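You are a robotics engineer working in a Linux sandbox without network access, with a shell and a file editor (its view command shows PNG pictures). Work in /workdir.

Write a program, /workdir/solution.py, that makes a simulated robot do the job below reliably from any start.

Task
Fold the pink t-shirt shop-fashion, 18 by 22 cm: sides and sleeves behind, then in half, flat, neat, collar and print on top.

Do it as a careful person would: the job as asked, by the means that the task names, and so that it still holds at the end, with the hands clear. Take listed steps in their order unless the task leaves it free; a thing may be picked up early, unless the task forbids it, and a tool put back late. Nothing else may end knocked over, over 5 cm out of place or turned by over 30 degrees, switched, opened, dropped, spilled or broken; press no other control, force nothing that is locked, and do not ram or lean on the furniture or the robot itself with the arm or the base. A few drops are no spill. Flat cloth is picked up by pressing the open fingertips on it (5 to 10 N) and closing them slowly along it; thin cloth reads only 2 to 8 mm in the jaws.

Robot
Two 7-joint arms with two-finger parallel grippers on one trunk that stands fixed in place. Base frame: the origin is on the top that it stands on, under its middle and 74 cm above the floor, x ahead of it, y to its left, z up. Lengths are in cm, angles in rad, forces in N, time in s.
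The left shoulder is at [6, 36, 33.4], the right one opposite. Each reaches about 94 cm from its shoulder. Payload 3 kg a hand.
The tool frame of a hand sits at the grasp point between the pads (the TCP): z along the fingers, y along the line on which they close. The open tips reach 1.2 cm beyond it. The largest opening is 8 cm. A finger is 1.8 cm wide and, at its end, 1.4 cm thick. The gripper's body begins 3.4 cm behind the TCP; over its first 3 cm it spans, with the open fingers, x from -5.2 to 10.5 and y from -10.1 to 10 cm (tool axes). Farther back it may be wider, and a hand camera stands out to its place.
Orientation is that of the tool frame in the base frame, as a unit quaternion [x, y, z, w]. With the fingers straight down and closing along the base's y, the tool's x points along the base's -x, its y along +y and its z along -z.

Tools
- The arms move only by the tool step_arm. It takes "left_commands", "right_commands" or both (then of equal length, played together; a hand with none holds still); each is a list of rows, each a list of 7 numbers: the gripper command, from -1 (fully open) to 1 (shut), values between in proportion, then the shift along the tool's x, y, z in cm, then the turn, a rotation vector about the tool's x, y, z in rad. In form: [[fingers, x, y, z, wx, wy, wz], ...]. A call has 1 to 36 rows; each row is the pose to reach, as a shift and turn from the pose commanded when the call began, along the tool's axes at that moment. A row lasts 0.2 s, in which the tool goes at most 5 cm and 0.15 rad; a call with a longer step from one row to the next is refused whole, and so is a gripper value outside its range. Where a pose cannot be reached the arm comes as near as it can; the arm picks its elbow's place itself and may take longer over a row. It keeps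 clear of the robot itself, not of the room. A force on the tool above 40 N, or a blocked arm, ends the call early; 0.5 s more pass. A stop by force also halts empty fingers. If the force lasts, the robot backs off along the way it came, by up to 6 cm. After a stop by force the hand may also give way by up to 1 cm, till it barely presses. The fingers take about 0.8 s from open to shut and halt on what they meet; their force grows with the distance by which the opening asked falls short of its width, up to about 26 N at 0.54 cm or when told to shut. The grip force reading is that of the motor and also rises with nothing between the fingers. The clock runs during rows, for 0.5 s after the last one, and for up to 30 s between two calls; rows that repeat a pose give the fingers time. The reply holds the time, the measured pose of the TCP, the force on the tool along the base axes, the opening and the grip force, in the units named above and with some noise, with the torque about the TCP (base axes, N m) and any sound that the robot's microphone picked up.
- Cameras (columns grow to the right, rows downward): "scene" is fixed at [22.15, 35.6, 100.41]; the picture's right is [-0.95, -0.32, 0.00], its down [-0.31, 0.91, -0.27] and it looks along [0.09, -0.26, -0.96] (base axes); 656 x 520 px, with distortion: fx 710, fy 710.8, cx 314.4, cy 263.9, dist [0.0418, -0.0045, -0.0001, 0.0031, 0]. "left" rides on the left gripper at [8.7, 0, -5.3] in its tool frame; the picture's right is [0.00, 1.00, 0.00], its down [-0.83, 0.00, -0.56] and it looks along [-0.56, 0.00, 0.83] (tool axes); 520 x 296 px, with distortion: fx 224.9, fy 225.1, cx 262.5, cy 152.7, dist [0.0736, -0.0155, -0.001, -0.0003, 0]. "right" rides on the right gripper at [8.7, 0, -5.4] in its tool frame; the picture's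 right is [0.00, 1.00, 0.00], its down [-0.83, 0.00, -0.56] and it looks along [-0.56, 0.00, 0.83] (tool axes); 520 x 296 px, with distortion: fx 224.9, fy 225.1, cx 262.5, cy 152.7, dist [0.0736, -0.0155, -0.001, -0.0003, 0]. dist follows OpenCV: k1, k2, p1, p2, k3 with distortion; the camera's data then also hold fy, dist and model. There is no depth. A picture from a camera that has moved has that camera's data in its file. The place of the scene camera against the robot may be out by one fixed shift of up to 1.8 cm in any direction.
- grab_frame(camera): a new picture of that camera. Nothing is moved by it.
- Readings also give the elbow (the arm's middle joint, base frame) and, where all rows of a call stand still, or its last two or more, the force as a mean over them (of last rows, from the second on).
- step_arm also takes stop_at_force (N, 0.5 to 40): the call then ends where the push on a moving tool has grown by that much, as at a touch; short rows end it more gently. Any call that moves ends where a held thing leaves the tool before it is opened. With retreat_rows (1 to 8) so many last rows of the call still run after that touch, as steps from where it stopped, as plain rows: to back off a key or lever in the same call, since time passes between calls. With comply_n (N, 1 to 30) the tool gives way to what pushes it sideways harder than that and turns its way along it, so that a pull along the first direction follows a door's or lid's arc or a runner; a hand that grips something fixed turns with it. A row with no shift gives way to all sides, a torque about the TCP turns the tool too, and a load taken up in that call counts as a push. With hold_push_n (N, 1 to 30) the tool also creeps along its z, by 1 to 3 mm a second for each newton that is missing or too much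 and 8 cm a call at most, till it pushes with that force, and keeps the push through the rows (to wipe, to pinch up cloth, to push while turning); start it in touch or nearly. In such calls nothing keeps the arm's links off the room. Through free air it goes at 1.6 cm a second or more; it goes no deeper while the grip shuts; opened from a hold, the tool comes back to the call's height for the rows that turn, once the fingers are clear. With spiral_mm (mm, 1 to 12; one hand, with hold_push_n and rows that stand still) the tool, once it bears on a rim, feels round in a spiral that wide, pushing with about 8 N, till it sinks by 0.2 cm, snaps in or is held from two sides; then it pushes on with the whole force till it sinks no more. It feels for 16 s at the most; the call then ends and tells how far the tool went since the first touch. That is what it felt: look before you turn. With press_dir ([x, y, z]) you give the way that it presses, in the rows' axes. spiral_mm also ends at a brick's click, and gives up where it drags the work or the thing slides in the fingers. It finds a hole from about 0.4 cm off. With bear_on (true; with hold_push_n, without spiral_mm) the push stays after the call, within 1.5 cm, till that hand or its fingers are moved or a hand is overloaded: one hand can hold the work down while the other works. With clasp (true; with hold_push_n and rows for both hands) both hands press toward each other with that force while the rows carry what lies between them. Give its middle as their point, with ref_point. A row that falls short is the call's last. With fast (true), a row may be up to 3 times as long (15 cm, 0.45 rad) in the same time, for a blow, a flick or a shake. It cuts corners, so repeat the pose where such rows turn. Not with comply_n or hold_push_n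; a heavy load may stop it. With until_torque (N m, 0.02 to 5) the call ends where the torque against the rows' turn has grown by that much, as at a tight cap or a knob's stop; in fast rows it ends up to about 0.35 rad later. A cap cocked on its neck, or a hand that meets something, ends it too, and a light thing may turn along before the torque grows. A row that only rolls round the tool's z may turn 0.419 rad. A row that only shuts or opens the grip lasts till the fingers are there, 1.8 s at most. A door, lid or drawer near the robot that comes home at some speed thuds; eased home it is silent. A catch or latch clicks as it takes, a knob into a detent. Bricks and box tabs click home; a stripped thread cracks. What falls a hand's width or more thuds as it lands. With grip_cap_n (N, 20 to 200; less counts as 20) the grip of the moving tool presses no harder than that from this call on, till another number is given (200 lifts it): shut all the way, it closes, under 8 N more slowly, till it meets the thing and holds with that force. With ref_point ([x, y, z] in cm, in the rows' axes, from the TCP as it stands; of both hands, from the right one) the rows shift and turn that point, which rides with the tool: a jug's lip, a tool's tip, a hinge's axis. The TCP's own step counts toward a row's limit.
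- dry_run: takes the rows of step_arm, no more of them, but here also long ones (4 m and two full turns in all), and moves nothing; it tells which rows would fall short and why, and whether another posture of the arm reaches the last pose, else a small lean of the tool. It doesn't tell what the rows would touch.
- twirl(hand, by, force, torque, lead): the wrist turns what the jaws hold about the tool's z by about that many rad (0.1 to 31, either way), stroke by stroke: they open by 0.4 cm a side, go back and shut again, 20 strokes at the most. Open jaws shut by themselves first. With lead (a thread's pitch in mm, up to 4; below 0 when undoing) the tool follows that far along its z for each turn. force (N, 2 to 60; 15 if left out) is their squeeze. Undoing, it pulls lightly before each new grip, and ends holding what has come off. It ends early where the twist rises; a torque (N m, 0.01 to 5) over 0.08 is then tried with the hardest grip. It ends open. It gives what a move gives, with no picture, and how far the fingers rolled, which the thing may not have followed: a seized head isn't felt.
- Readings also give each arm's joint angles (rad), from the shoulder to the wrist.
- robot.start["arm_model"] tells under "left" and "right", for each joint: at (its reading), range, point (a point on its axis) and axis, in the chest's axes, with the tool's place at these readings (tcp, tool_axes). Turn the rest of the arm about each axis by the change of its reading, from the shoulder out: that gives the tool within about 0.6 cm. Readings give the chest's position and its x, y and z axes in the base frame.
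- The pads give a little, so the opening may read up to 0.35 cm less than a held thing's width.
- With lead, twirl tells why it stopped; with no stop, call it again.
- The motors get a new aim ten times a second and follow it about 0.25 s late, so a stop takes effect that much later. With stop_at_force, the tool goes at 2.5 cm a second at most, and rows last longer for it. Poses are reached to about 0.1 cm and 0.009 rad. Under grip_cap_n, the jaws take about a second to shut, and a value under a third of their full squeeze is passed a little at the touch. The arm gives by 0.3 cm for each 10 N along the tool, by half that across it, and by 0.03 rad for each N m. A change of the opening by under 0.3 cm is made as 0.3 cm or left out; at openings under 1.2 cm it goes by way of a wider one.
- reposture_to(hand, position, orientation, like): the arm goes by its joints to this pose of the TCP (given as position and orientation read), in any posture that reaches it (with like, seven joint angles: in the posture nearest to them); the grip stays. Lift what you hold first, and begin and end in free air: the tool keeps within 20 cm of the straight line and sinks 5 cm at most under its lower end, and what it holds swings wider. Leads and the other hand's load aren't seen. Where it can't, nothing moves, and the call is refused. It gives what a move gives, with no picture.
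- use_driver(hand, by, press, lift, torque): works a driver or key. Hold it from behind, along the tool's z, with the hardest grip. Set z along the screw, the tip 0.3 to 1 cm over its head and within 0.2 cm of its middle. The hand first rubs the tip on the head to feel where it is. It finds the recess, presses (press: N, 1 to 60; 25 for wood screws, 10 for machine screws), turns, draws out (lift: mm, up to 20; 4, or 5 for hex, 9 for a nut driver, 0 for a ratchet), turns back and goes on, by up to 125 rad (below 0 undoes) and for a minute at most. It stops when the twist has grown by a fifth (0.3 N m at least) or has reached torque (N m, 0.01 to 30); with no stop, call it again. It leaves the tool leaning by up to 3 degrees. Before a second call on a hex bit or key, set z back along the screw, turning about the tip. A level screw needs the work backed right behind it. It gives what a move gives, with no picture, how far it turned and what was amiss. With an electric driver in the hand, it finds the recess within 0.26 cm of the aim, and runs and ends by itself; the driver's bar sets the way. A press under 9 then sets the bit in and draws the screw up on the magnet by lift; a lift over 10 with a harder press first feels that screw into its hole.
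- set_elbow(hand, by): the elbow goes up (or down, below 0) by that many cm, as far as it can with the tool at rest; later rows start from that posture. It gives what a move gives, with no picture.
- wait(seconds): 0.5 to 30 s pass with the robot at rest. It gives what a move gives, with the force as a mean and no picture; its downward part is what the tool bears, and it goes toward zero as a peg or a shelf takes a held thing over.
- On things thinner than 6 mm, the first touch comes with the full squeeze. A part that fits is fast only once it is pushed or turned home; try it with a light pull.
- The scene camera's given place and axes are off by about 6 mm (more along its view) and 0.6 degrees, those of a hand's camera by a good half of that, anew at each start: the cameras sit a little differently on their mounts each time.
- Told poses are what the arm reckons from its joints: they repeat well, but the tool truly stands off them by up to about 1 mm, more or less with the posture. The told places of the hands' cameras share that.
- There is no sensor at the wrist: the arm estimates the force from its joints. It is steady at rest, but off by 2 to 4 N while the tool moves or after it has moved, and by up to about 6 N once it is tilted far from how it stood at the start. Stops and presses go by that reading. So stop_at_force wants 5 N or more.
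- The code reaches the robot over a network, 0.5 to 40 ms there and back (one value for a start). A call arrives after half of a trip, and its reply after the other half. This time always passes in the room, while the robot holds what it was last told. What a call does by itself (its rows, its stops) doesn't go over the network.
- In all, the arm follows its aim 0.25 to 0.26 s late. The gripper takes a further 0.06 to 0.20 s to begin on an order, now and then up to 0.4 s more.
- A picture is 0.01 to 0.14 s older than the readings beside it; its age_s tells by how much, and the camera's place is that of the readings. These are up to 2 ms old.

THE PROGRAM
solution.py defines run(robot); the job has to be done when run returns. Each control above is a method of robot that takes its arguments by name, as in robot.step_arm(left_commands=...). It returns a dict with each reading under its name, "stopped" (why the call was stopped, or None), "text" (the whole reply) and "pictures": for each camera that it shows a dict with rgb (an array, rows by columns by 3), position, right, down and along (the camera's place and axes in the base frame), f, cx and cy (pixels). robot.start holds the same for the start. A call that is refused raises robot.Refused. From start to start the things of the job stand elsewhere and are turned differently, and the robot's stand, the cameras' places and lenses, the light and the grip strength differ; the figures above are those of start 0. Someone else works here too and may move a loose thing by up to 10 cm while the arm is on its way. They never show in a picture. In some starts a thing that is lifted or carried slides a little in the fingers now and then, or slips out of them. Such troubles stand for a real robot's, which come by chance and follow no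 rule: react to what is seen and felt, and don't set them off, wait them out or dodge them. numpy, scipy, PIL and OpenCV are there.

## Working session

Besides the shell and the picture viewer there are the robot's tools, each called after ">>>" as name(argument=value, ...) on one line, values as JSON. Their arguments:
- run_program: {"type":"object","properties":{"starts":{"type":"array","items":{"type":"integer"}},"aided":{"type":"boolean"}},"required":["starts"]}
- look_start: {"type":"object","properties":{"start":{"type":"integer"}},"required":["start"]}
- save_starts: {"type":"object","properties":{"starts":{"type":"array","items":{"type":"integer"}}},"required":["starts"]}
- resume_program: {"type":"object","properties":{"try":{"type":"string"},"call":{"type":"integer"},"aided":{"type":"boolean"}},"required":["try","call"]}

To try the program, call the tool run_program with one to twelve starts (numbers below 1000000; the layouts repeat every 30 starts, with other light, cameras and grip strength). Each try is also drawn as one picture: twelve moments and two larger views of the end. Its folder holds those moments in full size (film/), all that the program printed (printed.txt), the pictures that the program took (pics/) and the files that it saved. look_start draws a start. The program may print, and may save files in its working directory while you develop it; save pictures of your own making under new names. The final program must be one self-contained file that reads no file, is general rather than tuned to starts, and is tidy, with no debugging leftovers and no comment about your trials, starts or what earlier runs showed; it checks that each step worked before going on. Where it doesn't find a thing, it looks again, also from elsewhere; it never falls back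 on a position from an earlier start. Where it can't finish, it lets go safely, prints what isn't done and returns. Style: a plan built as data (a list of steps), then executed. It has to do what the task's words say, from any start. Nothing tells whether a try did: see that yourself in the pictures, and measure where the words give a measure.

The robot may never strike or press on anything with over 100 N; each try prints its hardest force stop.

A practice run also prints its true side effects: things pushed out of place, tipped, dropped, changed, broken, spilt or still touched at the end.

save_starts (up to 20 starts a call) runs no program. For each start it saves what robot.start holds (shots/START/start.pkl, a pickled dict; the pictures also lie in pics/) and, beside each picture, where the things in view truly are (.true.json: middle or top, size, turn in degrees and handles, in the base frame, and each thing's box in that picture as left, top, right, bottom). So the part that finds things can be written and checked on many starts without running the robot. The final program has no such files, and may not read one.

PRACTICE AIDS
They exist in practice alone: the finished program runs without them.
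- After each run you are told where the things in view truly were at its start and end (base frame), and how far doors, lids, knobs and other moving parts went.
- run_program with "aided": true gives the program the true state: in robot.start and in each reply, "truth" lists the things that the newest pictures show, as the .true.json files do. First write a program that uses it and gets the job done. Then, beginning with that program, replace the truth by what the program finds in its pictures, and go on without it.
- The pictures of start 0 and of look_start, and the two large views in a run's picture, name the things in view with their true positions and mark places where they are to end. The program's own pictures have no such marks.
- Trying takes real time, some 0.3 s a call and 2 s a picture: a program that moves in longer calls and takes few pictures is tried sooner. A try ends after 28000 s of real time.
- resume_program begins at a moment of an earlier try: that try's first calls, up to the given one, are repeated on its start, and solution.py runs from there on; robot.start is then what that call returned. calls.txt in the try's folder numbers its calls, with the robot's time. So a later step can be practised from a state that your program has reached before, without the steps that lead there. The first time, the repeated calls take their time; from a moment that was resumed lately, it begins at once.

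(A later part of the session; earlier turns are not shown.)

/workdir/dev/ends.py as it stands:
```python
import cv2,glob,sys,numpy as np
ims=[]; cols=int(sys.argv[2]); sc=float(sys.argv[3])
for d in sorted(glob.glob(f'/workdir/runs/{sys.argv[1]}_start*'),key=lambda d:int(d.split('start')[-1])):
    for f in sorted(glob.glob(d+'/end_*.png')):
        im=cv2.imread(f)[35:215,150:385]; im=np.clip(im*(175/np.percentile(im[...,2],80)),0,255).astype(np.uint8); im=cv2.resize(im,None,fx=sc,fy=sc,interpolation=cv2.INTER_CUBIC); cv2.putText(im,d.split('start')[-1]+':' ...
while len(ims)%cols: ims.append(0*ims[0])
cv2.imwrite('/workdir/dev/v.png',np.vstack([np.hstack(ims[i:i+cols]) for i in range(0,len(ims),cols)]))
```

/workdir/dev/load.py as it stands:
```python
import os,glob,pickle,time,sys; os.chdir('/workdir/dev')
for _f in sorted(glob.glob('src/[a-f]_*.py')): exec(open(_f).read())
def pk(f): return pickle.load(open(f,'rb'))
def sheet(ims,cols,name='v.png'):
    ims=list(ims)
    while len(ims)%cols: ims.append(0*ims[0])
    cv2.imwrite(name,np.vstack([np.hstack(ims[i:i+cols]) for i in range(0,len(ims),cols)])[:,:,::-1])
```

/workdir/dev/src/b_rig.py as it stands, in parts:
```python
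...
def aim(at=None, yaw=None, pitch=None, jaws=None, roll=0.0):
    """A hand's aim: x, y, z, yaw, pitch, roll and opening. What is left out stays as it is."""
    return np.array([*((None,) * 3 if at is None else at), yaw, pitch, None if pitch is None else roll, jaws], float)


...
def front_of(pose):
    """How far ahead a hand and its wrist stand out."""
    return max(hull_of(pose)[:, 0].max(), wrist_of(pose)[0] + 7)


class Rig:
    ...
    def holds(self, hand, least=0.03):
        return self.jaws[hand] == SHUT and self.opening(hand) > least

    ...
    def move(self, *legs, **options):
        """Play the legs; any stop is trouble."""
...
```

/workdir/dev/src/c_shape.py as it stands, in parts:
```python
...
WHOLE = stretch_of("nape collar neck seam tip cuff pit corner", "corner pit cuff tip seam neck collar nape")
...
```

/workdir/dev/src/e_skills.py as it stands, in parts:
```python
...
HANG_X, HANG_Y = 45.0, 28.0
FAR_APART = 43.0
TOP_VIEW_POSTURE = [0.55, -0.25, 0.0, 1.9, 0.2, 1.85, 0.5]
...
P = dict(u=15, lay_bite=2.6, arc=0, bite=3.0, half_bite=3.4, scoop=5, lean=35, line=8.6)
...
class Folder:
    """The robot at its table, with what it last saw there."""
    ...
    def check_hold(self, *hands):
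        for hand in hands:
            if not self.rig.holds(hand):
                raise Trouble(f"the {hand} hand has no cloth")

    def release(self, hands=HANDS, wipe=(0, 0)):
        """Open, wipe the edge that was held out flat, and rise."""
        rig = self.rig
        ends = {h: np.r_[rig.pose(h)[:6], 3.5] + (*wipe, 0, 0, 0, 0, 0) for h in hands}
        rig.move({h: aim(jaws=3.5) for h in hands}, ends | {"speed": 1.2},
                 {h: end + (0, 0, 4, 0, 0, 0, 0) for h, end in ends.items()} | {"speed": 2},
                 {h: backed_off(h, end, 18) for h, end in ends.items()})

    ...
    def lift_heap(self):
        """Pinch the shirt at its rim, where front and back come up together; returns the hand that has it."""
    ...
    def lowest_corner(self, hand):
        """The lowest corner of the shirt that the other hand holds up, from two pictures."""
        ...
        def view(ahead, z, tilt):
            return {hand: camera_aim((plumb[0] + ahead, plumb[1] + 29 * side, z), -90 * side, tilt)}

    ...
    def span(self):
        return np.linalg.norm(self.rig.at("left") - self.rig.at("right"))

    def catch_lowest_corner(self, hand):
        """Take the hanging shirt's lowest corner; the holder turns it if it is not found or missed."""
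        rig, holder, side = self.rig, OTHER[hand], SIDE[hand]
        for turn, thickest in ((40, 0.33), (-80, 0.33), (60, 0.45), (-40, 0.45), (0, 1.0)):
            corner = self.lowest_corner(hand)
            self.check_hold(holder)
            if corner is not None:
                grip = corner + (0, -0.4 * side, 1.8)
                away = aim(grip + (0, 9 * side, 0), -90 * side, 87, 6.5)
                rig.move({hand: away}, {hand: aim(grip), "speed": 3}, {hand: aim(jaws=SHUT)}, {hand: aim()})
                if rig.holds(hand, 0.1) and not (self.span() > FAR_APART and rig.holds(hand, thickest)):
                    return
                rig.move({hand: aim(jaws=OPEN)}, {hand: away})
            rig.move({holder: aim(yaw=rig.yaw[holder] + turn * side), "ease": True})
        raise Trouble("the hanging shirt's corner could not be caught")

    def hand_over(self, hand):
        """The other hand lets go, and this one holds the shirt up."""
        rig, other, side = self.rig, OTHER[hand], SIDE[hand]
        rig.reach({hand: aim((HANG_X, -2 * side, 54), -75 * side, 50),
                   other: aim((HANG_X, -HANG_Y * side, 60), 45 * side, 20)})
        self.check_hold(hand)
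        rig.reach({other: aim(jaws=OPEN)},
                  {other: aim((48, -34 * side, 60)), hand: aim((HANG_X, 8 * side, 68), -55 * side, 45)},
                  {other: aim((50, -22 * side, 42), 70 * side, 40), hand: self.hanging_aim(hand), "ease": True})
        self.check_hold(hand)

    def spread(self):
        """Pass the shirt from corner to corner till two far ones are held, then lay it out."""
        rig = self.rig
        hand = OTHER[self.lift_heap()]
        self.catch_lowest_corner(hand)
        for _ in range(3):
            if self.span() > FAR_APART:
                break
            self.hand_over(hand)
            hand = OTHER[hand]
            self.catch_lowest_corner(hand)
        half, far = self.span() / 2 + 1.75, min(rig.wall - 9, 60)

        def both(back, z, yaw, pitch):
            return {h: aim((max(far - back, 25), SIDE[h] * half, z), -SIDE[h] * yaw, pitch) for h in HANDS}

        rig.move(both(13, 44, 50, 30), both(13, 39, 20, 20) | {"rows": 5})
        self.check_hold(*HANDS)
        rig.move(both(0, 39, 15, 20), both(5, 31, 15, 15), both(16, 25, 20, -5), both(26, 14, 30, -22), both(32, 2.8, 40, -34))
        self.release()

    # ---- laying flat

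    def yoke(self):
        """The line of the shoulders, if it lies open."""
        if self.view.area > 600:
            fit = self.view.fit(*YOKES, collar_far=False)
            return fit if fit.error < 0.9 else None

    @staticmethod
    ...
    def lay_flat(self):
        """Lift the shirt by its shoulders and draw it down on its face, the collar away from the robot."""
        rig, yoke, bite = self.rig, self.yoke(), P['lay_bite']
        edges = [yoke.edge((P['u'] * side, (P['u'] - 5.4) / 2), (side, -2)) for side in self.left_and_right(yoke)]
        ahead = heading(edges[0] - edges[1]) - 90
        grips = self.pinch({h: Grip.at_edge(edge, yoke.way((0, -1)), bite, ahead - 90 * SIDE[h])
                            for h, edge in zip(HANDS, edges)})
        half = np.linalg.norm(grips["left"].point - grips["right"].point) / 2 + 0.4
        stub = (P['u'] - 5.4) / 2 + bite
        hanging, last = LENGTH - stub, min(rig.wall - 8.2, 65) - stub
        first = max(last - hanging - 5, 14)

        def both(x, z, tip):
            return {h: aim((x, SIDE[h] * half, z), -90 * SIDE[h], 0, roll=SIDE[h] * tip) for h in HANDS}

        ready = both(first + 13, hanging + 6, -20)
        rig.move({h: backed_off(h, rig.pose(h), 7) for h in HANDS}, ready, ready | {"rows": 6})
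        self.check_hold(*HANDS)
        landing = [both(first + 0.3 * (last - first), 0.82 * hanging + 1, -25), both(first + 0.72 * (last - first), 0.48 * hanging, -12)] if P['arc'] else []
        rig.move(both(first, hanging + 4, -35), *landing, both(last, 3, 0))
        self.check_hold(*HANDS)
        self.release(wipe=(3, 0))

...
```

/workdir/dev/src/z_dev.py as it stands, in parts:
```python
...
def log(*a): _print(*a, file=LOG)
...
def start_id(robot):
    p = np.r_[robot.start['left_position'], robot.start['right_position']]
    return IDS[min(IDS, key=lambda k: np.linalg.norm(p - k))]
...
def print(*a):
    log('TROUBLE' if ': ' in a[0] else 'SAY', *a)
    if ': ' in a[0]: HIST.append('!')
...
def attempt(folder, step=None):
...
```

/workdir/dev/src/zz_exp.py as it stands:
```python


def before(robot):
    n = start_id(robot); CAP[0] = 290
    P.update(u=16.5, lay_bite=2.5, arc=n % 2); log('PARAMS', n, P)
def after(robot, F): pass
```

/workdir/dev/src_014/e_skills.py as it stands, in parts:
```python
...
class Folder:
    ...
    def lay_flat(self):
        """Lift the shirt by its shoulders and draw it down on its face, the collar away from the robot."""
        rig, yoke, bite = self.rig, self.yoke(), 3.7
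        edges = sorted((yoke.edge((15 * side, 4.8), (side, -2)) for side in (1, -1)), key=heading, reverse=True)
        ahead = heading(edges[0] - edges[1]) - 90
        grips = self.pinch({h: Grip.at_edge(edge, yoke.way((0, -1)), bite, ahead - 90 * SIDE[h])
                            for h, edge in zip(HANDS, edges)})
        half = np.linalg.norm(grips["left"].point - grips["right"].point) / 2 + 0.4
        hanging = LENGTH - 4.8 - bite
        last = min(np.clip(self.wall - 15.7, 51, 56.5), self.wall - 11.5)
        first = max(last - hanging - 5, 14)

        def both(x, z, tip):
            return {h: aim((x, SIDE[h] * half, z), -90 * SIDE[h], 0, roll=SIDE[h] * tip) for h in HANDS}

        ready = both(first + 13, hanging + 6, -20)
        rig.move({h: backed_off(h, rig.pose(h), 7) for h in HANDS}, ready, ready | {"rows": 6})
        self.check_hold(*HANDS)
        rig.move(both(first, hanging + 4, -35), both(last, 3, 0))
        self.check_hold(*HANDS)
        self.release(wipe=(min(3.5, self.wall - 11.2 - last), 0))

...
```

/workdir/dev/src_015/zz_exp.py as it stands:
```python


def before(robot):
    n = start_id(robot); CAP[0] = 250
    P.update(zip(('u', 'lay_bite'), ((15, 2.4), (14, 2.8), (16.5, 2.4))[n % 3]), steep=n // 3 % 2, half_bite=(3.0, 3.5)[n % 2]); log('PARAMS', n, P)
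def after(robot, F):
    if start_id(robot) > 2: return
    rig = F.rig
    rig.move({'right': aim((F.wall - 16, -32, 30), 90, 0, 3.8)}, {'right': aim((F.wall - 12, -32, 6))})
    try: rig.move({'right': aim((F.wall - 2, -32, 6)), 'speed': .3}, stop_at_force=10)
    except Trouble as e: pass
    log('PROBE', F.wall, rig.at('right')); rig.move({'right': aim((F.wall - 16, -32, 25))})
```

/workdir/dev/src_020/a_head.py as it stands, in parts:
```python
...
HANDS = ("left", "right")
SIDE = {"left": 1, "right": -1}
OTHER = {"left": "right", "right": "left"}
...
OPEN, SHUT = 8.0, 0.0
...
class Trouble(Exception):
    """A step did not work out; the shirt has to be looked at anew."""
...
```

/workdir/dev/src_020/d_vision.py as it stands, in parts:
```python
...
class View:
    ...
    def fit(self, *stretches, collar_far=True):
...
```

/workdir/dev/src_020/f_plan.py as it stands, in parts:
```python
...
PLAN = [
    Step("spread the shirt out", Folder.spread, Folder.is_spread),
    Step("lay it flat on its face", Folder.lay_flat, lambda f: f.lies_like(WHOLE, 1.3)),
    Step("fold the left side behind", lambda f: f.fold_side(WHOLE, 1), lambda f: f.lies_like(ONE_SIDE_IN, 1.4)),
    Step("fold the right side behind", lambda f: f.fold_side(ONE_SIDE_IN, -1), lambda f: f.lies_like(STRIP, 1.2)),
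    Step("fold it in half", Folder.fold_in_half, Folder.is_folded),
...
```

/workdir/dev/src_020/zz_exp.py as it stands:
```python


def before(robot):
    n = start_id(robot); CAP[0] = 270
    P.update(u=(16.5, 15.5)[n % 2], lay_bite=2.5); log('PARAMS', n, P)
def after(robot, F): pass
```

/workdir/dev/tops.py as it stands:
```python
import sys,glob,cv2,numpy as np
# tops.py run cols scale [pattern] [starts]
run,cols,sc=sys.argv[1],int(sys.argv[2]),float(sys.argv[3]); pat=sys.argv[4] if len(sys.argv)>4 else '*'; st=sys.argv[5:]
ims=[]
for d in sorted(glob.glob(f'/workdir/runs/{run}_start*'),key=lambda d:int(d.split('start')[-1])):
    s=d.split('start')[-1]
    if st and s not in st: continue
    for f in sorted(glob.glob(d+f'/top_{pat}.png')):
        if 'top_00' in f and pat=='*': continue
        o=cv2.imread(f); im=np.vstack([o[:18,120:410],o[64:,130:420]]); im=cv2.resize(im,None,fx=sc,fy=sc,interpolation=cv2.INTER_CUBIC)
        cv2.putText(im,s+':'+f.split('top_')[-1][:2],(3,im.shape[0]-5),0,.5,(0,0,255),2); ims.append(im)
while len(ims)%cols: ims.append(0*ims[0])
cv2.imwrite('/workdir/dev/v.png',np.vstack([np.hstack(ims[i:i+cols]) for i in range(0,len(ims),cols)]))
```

View /workdir/dev/v.png

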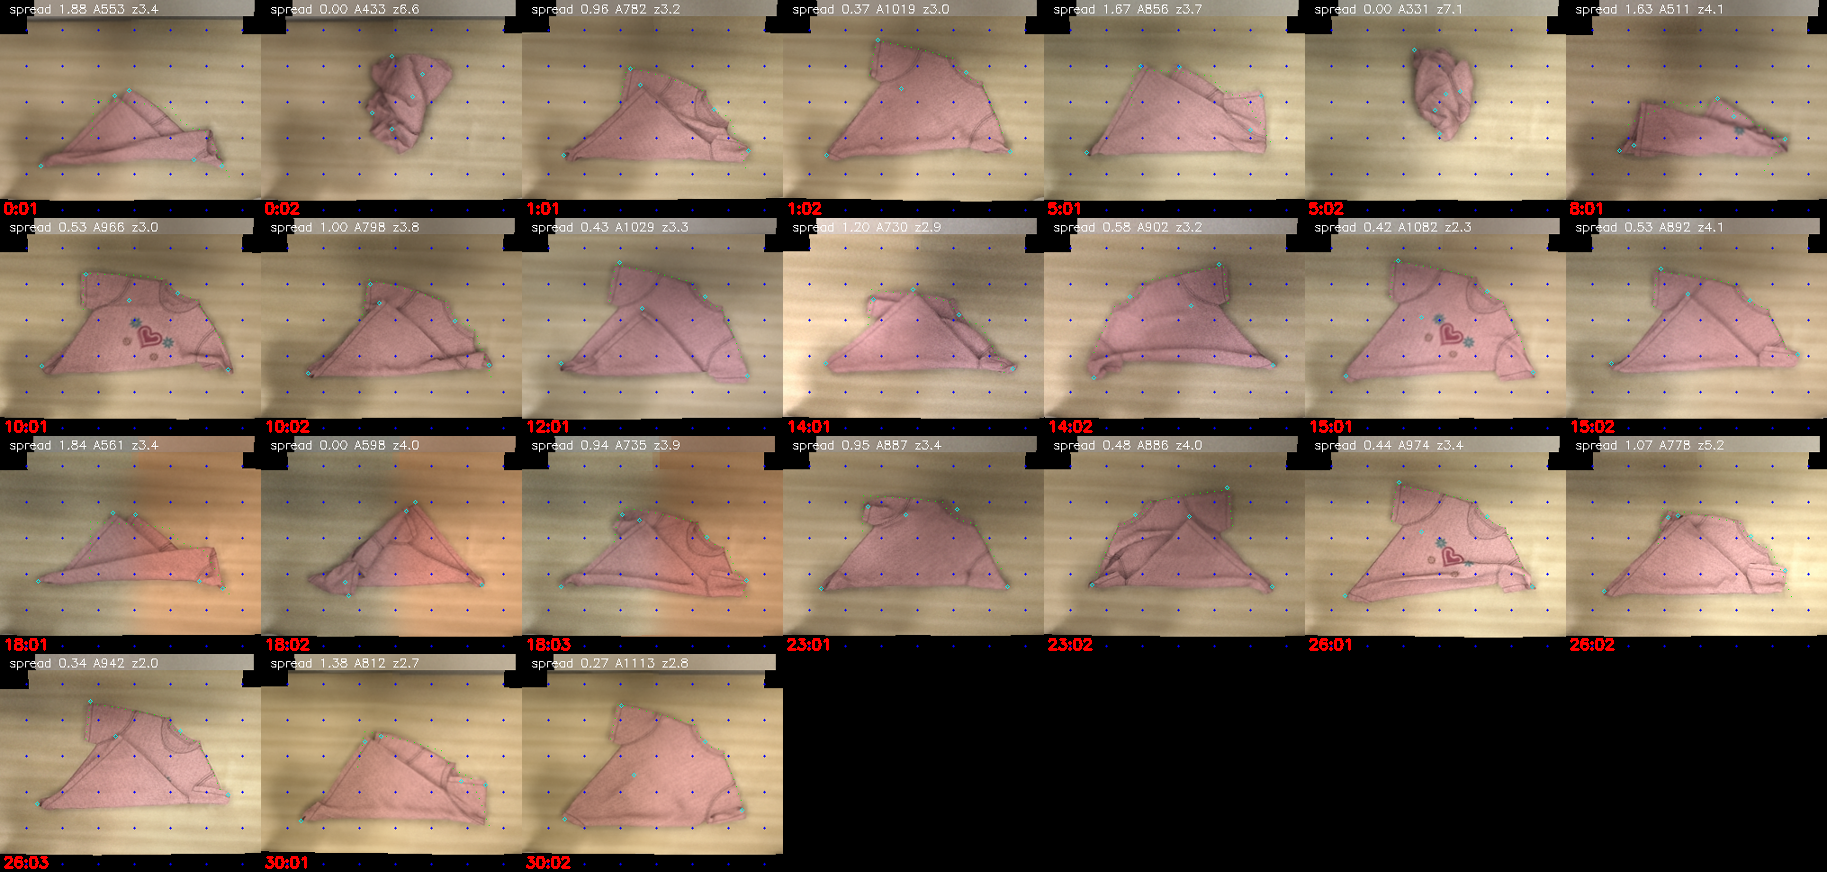

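```bash
cd /workdir/dev; grep -n "20[4-8]\.[0-9]" ../runs/022_start0/calls.txt | cut -c1-600; cat ../runs/022_start0/printed.txt | tail -12; ls ../runs/022_start0/film; python tops.py 022 7 0.9 '*[!d]' 10 12 14 15 18 23 26 30
```

```text
112:112 204.7 s step_arm
113:113 207.1 s step_arm
spread spread spread ! spread CAP
00_0s.png
01_19s.png
02_33s.png
03_53s.png
04_66s.png
05_91s.png
06_105s.png
07_124s.png
08_144s.png
09_171s.png
10_191s.png
11_220s.png
```

View /workdir/dev/v.png

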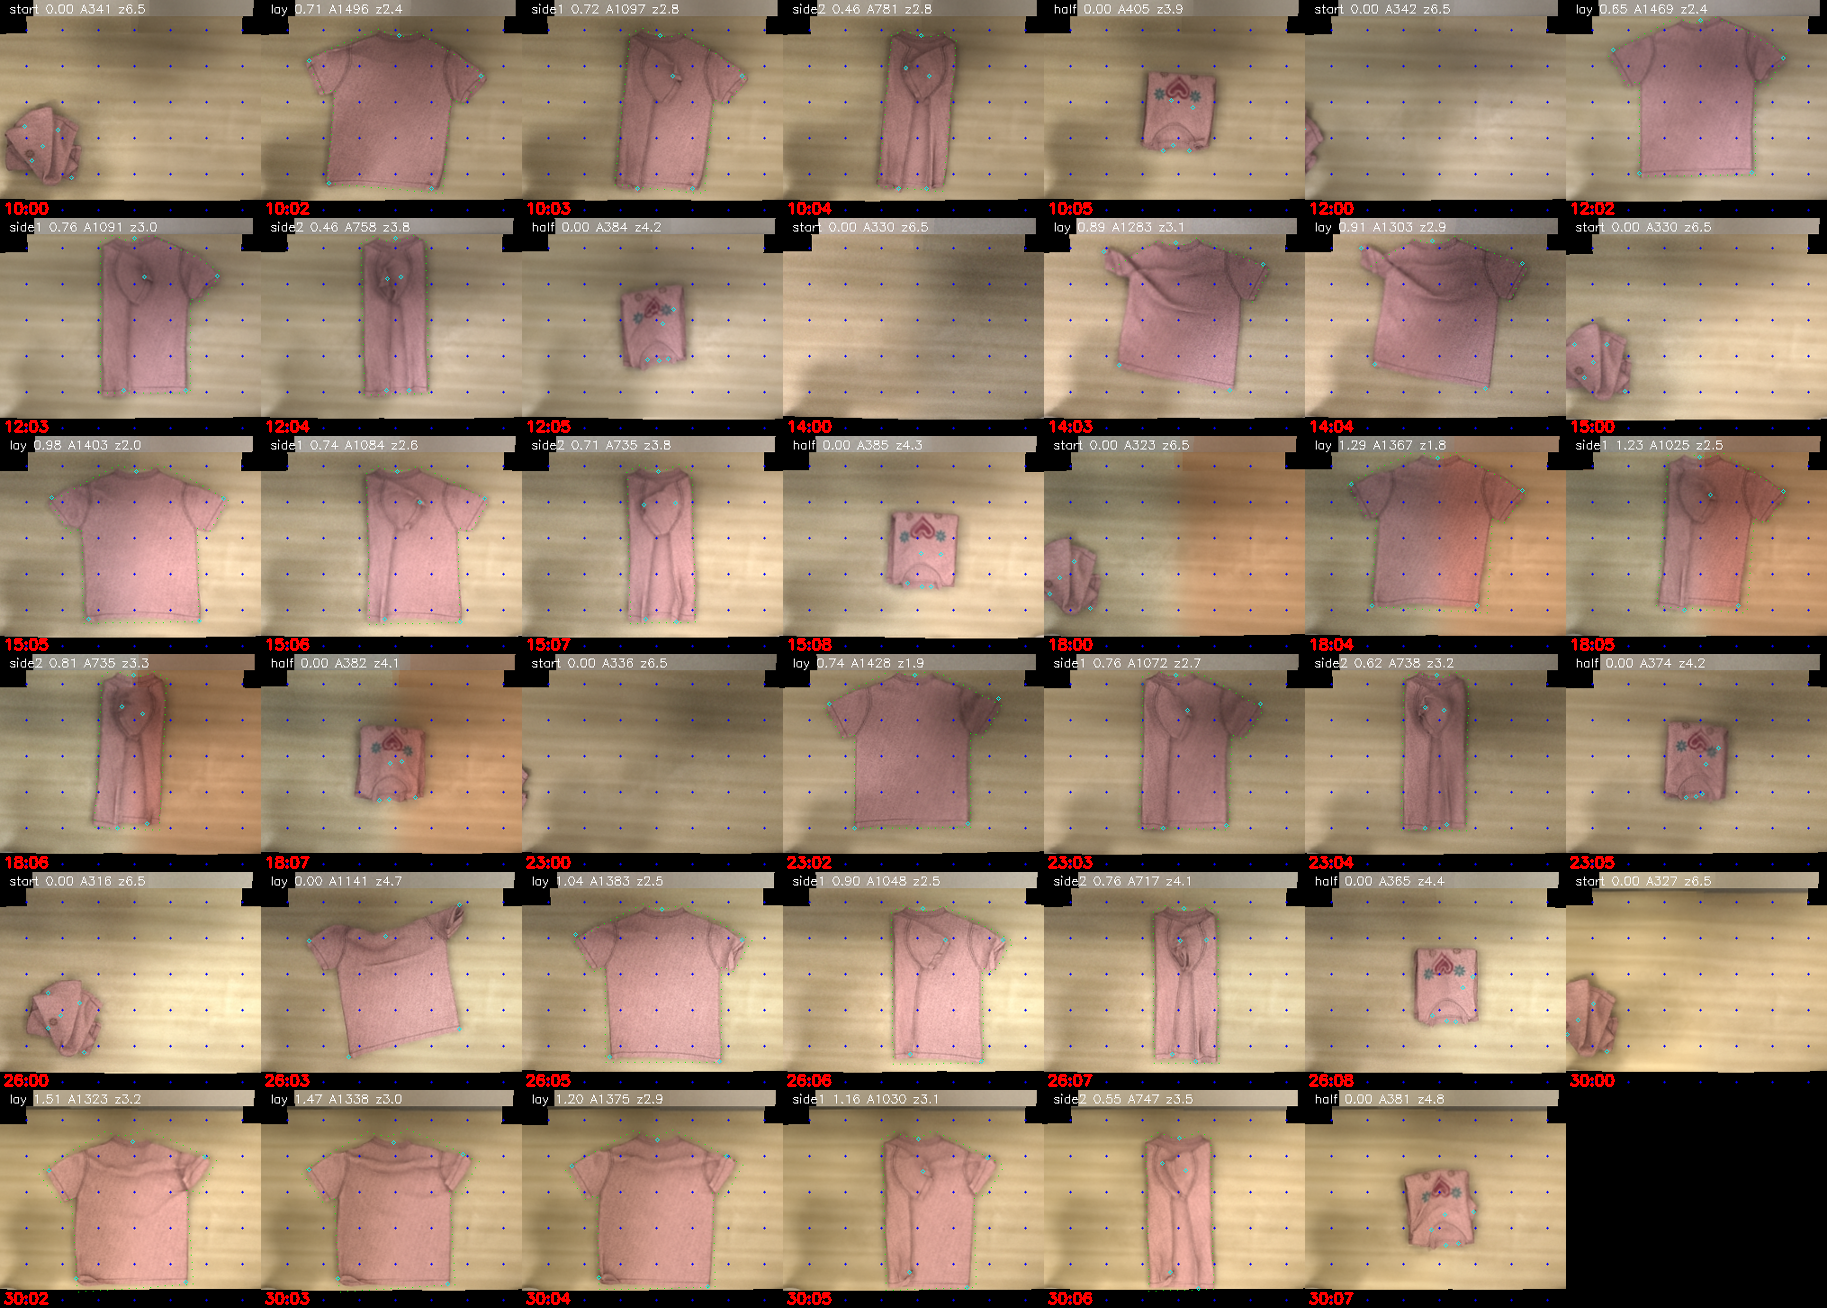

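```bash
cd /workdir/dev; python ends.py 022 4 2
```

```text
(no output)
```

View /workdir/dev/v.png

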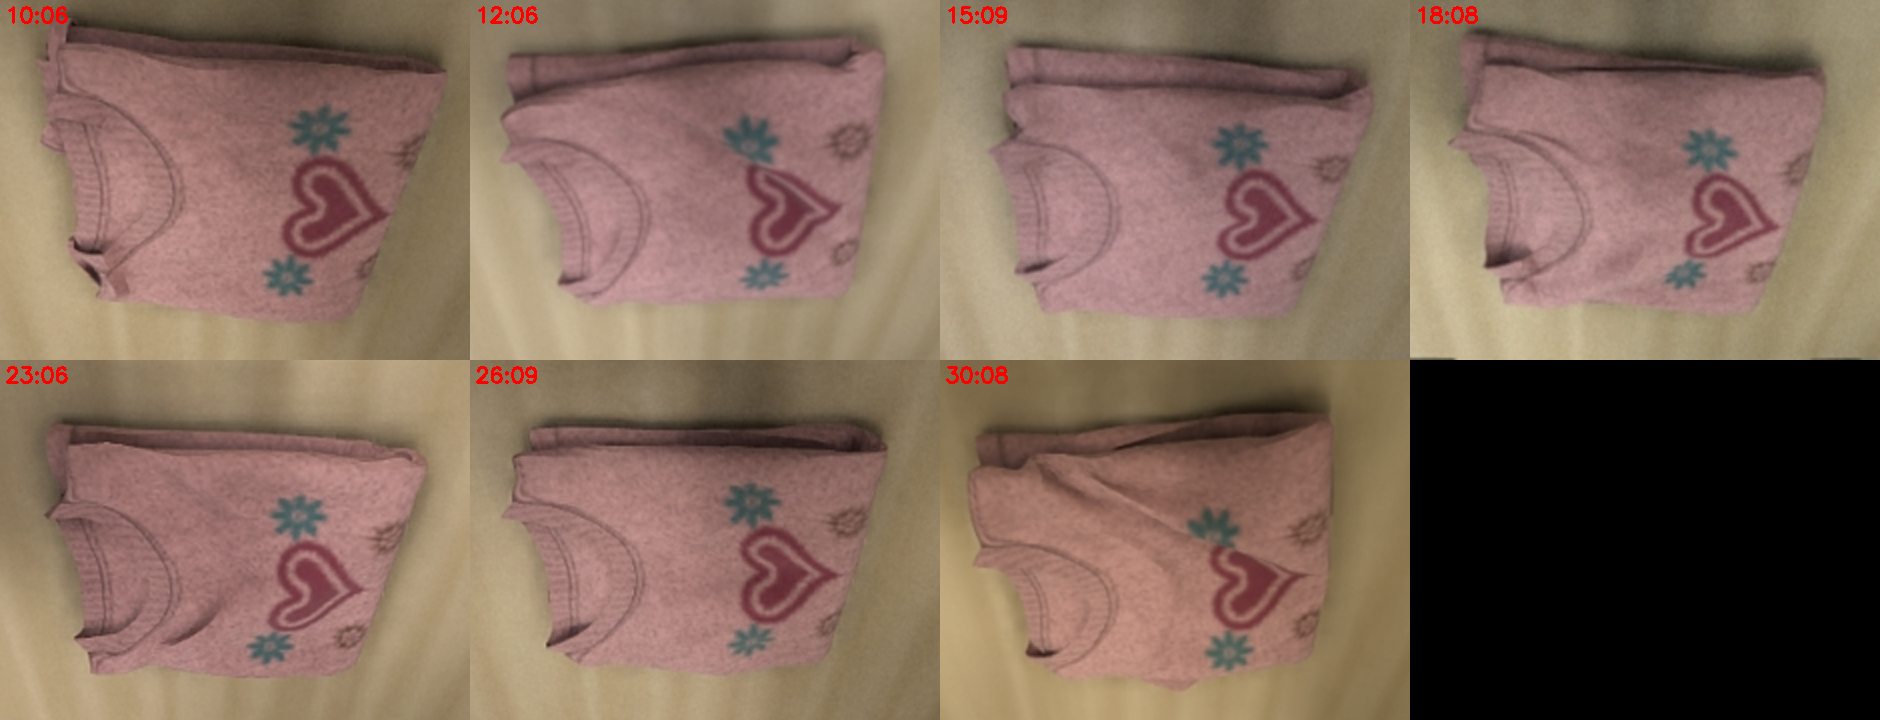

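```bash
cd /workdir/dev; cat zt.py | head -30; BOX=18,68,-32,32 python zt.py 3 9 022 14:2 14:3 14:4 30:1 30:2 30:4; grep -h "^\[pinch\]" ../runs/022_start14/log.txt | sed -E 's/F\[[^]]*\] //g; s/q\[[^]]*\] E\[[^]]*\]//g' | grep " o0\." | cut -c1-200;  grep -h "^\[pinch\]" ../runs/022_start30/log.txt | sed -E 's/F\[[^]]*\] //g; s/q\[[^]]*\] E\[[^]]*\]//g' | grep " o0\." | cut -c1-200
```

```text
exec(open('/workdir/dev/load.py').read())
# zt.py cols res run start:look ...   high-res merged top views
cols,res,run=int(sys.argv[1]),float(sys.argv[2]),sys.argv[3]; ims=[]
x0,x1,y0,y1=map(float,os.environ.get('BOX','10,64,-30,30').split(','))
G=np.stack(np.meshgrid(x1-np.arange(int((x1-x0)*res))/res,y1-np.arange(int((y1-y0)*res))/res,indexing='ij'),-1)
for a in sys.argv[4:]:
    s,k=a.split(':'); fs=sorted(glob.glob(f'../runs/{run}_start{s}/snap_*_look.pkl')); k=int(k); k%=len(fs)//2; fs=fs[2*k:2*k+2]; acc=0; ws=1e-9
    for f in fs:
        d=pk(f); t=d.pop('truth'); (h,p),=d.items()
        uv=pixels_of(p,np.dstack([G,0*G[...,0]+.5])).astype(np.float32); rgb=cv2.remap(p['rgb'],uv[...,0],uv[...,1],cv2.INTER_LANCZOS4).astype(float)
        rgb*=170/np.percentile(rgb[...,1],75)
        w=np.exp(-np.sum((G-p['position'][:2])**2,-1)/9**2)[...,None]*1e9+1e-6; acc=acc+w*rgb; ws=ws+w
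    im=np.clip(acc/ws,0,255).astype(np.uint8).copy(); px=lambda p:(int((y1-p[1])*res),int((x1-p[0])*res))
    for x in range(0,80,5):
        for y in range(-60,61,5): cv2.circle(im,px((x,y)),1+(x%10==0 and y%10==0),(0,0,255),-1)
        if x%10==0: cv2.putText(im,str(x),px((x,y1)),0,.4,(0,0,0),1)
    for y in range(-60,61,10): cv2.putText(im,str(y),px((x0+.5,y+.7)),0,.4,(0,0,0),1)
    if t:
        for p in t['own_corners']+[t['neck']]: cv2.circle(im,px(p),3,(0,255,255),1)
    cv2.putText(im,a,(30,18),0,.6,(255,0,0),2); ims.append(im)
sheet(ims,cols)
[pinch] t=17.6 real=116   | l [30.6, 51.6, 2.1, 90.1, -29.5, 4.9] o0.77 g28.3  | r [47.9, -32.0, 36.0, 19.8, 9.8, -0.1] o8.0 g0.0 
[pinch] t=112.7 real=915   | l [48.0, 31.9, 36.0, -20.0, 10.3, -0.2] o7.97 g0.1  | r [29.9, -26.5, 1.6, 0.3, -29.7, 5.2] o0.26 g35.3 
[pinch] t=181.2 real=1543   | l [28.3, 22.6, 2.0, -55.5, -30.1, -4.8] o0.48 g4.3  | r [47.4, -4.3, 1.4, 124.5, 0.1, 4.8] o0.26 g35.7 
[pinch] t=207.3 real=1735   | l [55.7, 14.4, 1.8, -85.6, 0.2, -5.0] o0.32 g35.5  | r [56.0, -16.8, 1.4, 94.4, 0.4, 4.9] o0.29 g6.1 
[pinch] t=18.6 real=120   | l [34.8, 32.2, 2.0, -90.1, 0.0, -4.9] o0.43 g32.0  | r [47.9, -32.0, 36.0, 19.9, 10.1, 0.3] o8.0 g0.0 
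[pinch] t=86.1 real=610   | l [43.7, 6.5, 1.4, -126.5, -0.1, -4.5] o0.25 g31.9  | r [24.3, -19.2, 1.8, 53.2, -29.9, 4.9] o0.4 g8.6 
[pinch] t=114.3 real=786   | l [47.6, 16.2, 1.4, -91.9, 0.1, -4.9] o0.38 g5.6  | r [47.7, -15.9, 1.6, 88.1, 0.1, 4.5] o0.42 g6.9 
[pinch] t=139.7 real=942   | l [47.4, 17.4, 1.4, -91.0, -0.1, -4.5] o0.34 g3.6  | r [48.2, -16.1, 1.5, 88.5, -0.1, 4.7] o0.4 g7.9 
[pinch] t=166.3 real=1162   | l [46.1, 20.3, 1.5, 1.5, 0.2, -4.9] o0.42 g5.9  | r [15.4, 12.8, 1.4, 1.6, 0.2, -4.6] o0.45 g3.0 
[pinch] t=184.9 real=1314   | l [15.9, -11.0, 1.4, 1.8, 0.3, 4.9] o0.48 g4.7  | r [46.6, -18.2, 1.6, 1.5, -0.2, 5.2] o0.53 g6.9 
[pinch] t=206.4 real=1462   | l [49.3, 6.9, 1.6, -89.0, 0.4, -4.6] o0.68 g11.4  | r [50.7, -6.5, 1.6, 91.2, 0.3, 4.9] o0.68 g6.7 
```

View /workdir/dev/v.png

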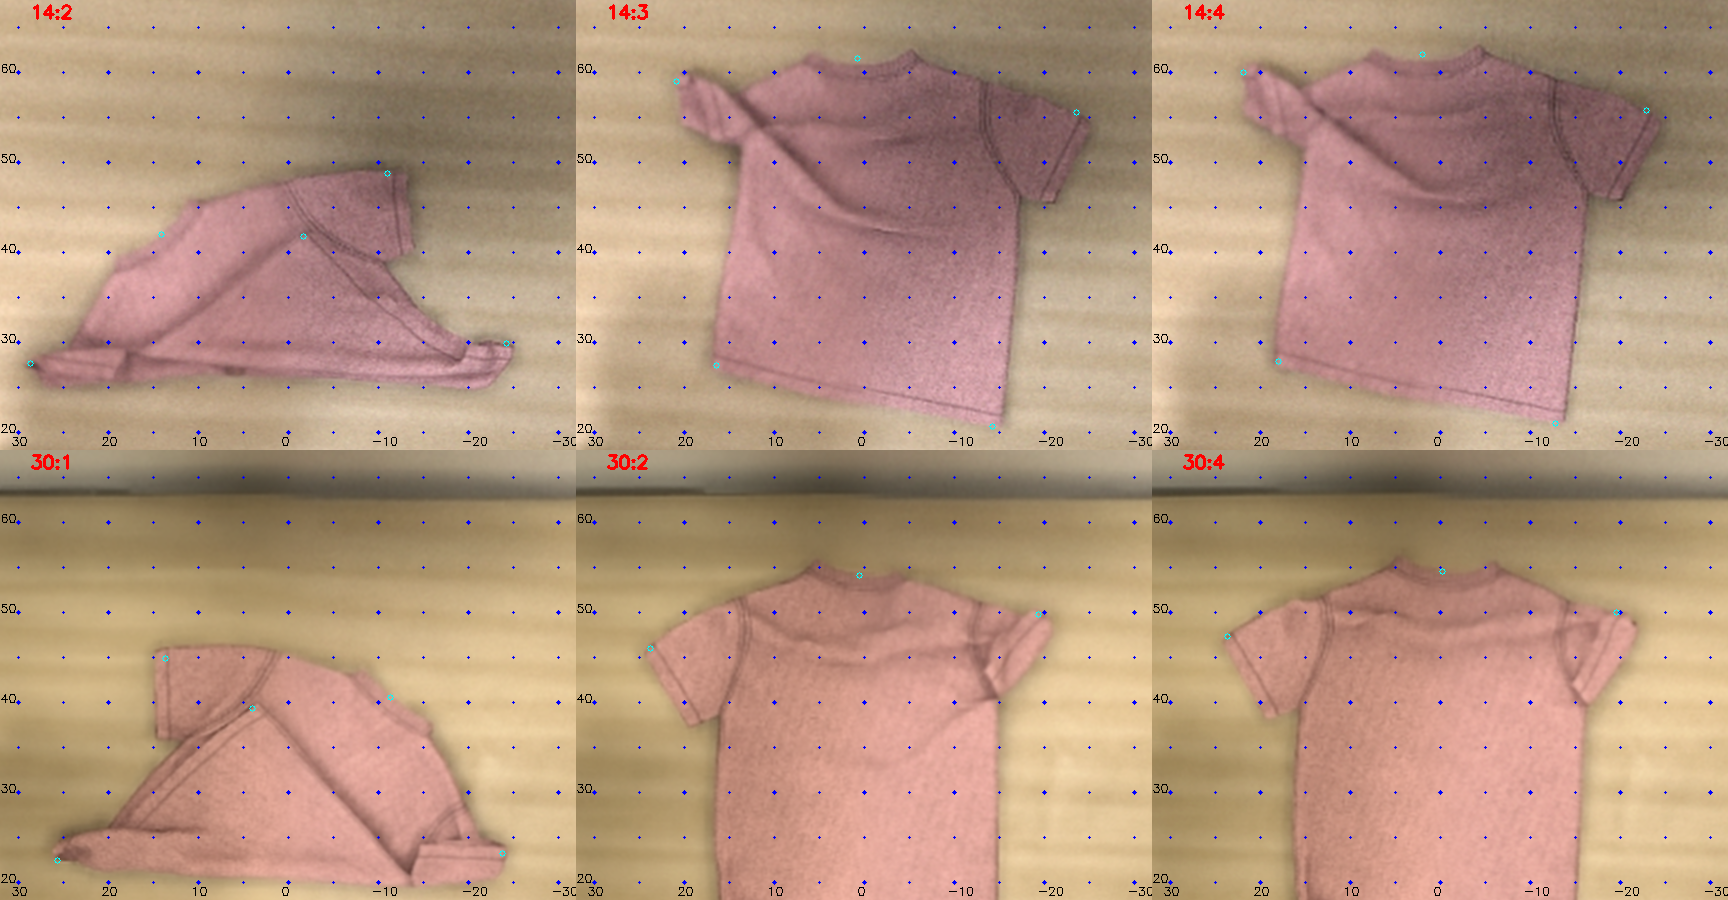

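View /workdir/runs/022_start12/film.png

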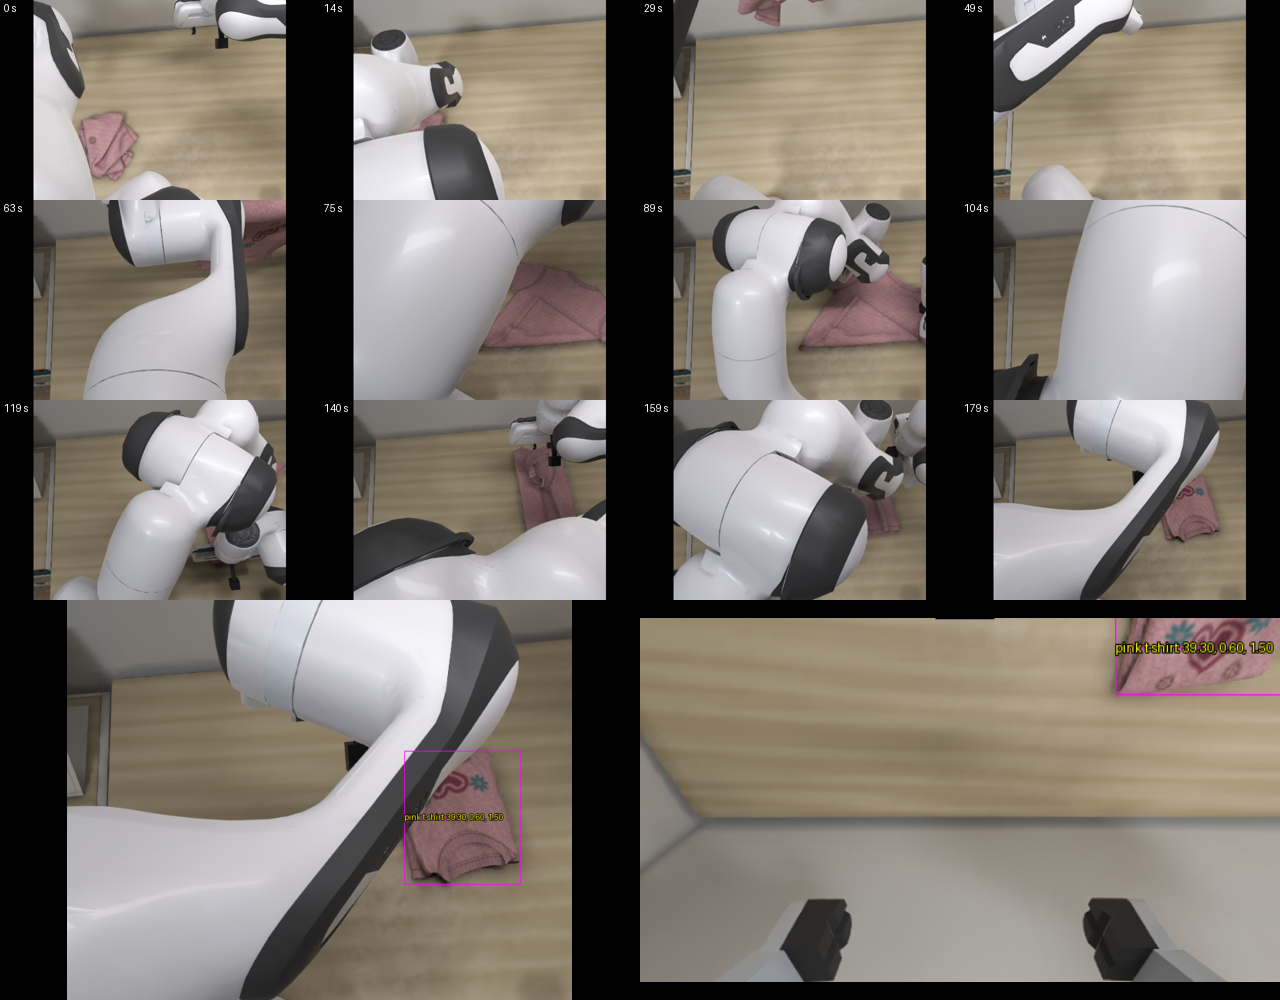

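```bash
cd /workdir/dev; ls; cat fake.py; cat load.py; python - <<'E'
import pickle,glob
f=sorted(glob.glob('../runs/022_start12/snap_*'))[-1]
print(pickle.load(open(f,'rb'))['truth'])
E
```

```text
e.py
ed.py
elb.py
ends.py
fake.py
geo.py
hp.py
kin.py
lg.sh
lib0.py
load.py
log.txt
mk.sh
mont.py
ms.py
q.py
s2.py
s3.py
sd.py
sheet.py
sheet0.png
sheet12.png
sheet18.png
sheet24.png
sheet6.png
sides.py
sm.sh
spr.py
src
src_009
src_013
src_014
src_015
src_020
sv.py
t1.py
t2.py
t3.py
t4.py
t5.py
t6.py
t7.py
tf.py
tops.py
v.png
v2.png
vis0.py
zoom.py
zt.py
zz_exp_010.py
zz_exp_015.py
zz_exp_021.py
# kinematic dry run of solution.py with canned pictures: checks IK of every 3rd row
import sys,os,pickle,glob,numpy as np
os.chdir('/workdir/dev'); exec(open('kin.py').read())
class Fake:
    class Refused(Exception): pass
    def __init__(s,start=0,check=True):
        s.start=pickle.load(open(f'/workdir/shots/{start}/start.pkl','rb')); s.r={k:v for k,v in s.start.items() if k!='pictures'}; s.r['stopped']=None; s.r['text']=''
        s.q={h:np.array(s.r[h+'_joint angles']) for h in('left','right')}; s.check=check
    def step_arm(s,**k):
        r=dict(s.r)
        for h in('left','right'):
            if h+'_commands' not in k: continue
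            rows=np.array(k[h+'_commands']); assert len(rows)<=36 and np.isfinite(rows).all()
            d=np.diff(np.vstack([np.zeros(7),rows]),axis=0); assert np.linalg.norm(d[:,1:4],axis=1).max()<5
            Rs=Rot.from_rotvec(np.vstack([np.zeros(3),rows[:,4:]])); assert (Rs[:-1].inv()*Rs[1:]).magnitude().max()<.15
            p0=np.array(r[h+'_position']); R0=Rot.from_quat(r[h+'_orientation']).as_matrix()
            for i,row in enumerate(rows):
                p=p0+R0@row[1:4]; R=R0@Rot.from_rotvec(row[4:]).as_matrix()
                if s.check and (i%3==2 or i==len(rows)-1):
                    s.q[h],e=ik(h,p,R,s.q[h],.1)
                    if e>.5: print('  IK',round(r['time_s'],1),h,p.round(1),round(e,1),s.q[h].round(2))
            if 'stop_at_force' in k: p[2]=1.6
            r[h+'_position']=p.tolist(); r[h+'_orientation']=Rot.from_matrix(R).as_quat().tolist(); r[h+'_opening']=max((1-rows[-1,0])*4,.3)
        r['time_s']+=len(rows)*.2+.5; s.r=r; return r
import os,glob,pickle,time,sys; os.chdir('/workdir/dev')
for _f in sorted(glob.glob('src/[a-f]_*.py')): exec(open(_f).read())
def pk(f): return pickle.load(open(f,'rb'))
def sheet(ims,cols,name='v.png'):
    ims=list(ims)
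    while len(ims)%cols: ims.append(0*ims[0])
    cv2.imwrite(name,np.vstack([np.hstack(ims[i:i+cols]) for i in range(0,len(ims),cols)])[:,:,::-1])
{'name': 'pink t-shirt', 'centre': [39.3, 0.6, 1.5], 'corners': [[28.4, 9.4, 0.2], [29.4, -8.4, 1.2], [49.3, -7.6, 1.9], [47.6, 9.8, 2.2]], 'top_z': 4.2, 'own_corners': [[29.3, -3.2, 1.5], [28.9, 2.4, 1.0], [39.0, -1.8, 1.5], [43.1, -4.7, 1.3]], 'lies_open': 0.26, 'neck': [28.8, -0.7, 1.0]}
```

```bash
cd /workdir/dev; cp -r src src_022; cat ed.py; python - <<'E'
from ed import *
f='src/e_skills.py'
import re
s=open(f).read()
a=s.index("    def catch_lowest_corner"); b=s.index("    def hand_over")
s=s[:a]+'''    def catch_lowest_corner(self, hand):
        """Take the hanging shirt's lowest corner; the holder turns it if it is not found or missed."""
        rig, holder, side = self.rig, OTHER[hand], SIDE[hand]
        for turn in (40, -80, 60, -40, 0):
            corner = self.lowest_corner(hand)
            self.check_hold(holder)
            if corner is not None:
                grip = corner + (0, -0.4 * side, 1.8)
                away = aim(grip + (0, 9 * side, 0), -90 * side, 87, 6.5)
                rig.move({hand: away}, {hand: aim(grip), "speed": 3}, {hand: aim(jaws=SHUT)}, {hand: aim()})
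                if rig.holds(hand, 0.1):
                    return
                rig.move({hand: aim(jaws=OPEN)}, {hand: away})
            rig.move({holder: aim(yaw=rig.yaw[holder] + turn * side), "ease": True})
        raise Trouble("the hanging shirt's corner could not be caught")

'''+s[b:]
a=s.index("    def spread"); b=s.index("    # ---- laying flat")
s=s[:a]+'''    def spread(self):
        """Pass the shirt from corner to corner till two far ones are held, the last one thinly; then lay it out."""
        rig = self.rig
        hand = OTHER[self.lift_heap()]
        self.catch_lowest_corner(hand)
        for _ in range(3):
            if self.span() > FAR_APART and not rig.holds(hand, THIN):
                break
            self.hand_over(hand)
            hand = OTHER[hand]
            self.catch_lowest_corner(hand)
        half, far = self.span() / 2 + 1.75, min(rig.wall - 6.5, 64)

        def both(x, z, yaw, pitch):
            return {h: aim((x, SIDE[h] * half, z), -SIDE[h] * yaw, pitch) for h in HANDS}

        end = both(max(far - 35, 25.5), 2.8, 40, -30)
        if P['pause']:
            rig.move(both(48, 44, 50, 30) | {"speed": 3.5}, both(far, 37, 15, 30) | {"ease": True}, both(far, 37, 15, 30) | {"rows": 3})
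            self.check_hold(*HANDS)
            rig.move(both(far - 1, 33, 15, 25) | {"speed": 2.5}, end | {"speed": P['pause']})
        else:
            rig.move(both(48, 44, 50, 30) | {"speed": 3.5}, both(far - 13, 39, 20, 20) | {"rows": 5})
            self.check_hold(*HANDS)
            rig.move(both(far, 39, 15, 30), both(far - 4, 31, 15, 15), end)
        self.release()

'''+s[b:]
s=s.replace("FAR_APART = 43.0","FAR_APART, THIN = 43.0, 0.34")
s=s.replace('''        landing = [both(first + 0.3 * (last - first), 0.82 * hanging + 1, -25), both(first + 0.72 * (last - first), 0.48 * hanging, -12)] if P['arc'] else []
        rig.move(both(first, hanging + 4, -35), *landing, both(last, 3, 0))
''','''        rig.move(both(first, hanging + 4, -35), both(last, 3, 0))
''').replace("arc=0,","pause=0,")
open(f,'w').write(s)
open('src/zz_exp.py','w').write('''

def before(robot): pass
def after(robot, F): pass
def _run(robot):
    n = start_id(robot); rng = np.random.default_rng(n + 100); F = Folder(robot); attempt(F); k = n
    us = [12.5, 14.5, 16.5]
    while F.rig.reading['time_s'] < 290:
        k += 1; P.update(pause=(0, 4.5)[k % 2], u=us[(k // 2) % 3], lay_bite=2.5); log('PARAMS', P['pause'], P['u'])
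        attempt(F, PLAN[0])
        if F.yoke():
            attempt(F, PLAN[1])
            if F.yoke() and F.view.fit(WHOLE).error > 1.15:
                P['u'] = 12.5 if P['u'] > 13 else 16; log('PARAMS', P['pause'], P['u']); attempt(F, PLAN[1])
''')
E
sh mk.sh; python t2.py 2>&1 | tail -3; rm -f snap_* hold_* top_* end_*; python - <<'E'
exec(open('/workdir/dev/load.py').read())
for far,y,p in ((58,15,30),(58,15,25)):
    print(front_of(aim((far,25,37),-y,p,0)))
E
```

```text
def sub(f, a, b):
    s = open('/workdir/dev/src/'+f).read(); assert s.count(a) == 1, (f, a, s.count(a)); open('/workdir/dev/src/'+f, 'w').write(s.replace(a, b))
def cut(f, a, b, new):
    s = open('/workdir/dev/src/'+f).read(); i = s.index(a); j = s.index(b, i) if b else len(s); open('/workdir/dev/src/'+f, 'w').write(s[:i] + new + s[j:])
11 2 [False, False, True, False, False]
11 3 [False, False, False, True, False]
11 4 [False, False, False, False, True]
62.31806366579528
62.727835909296935
```

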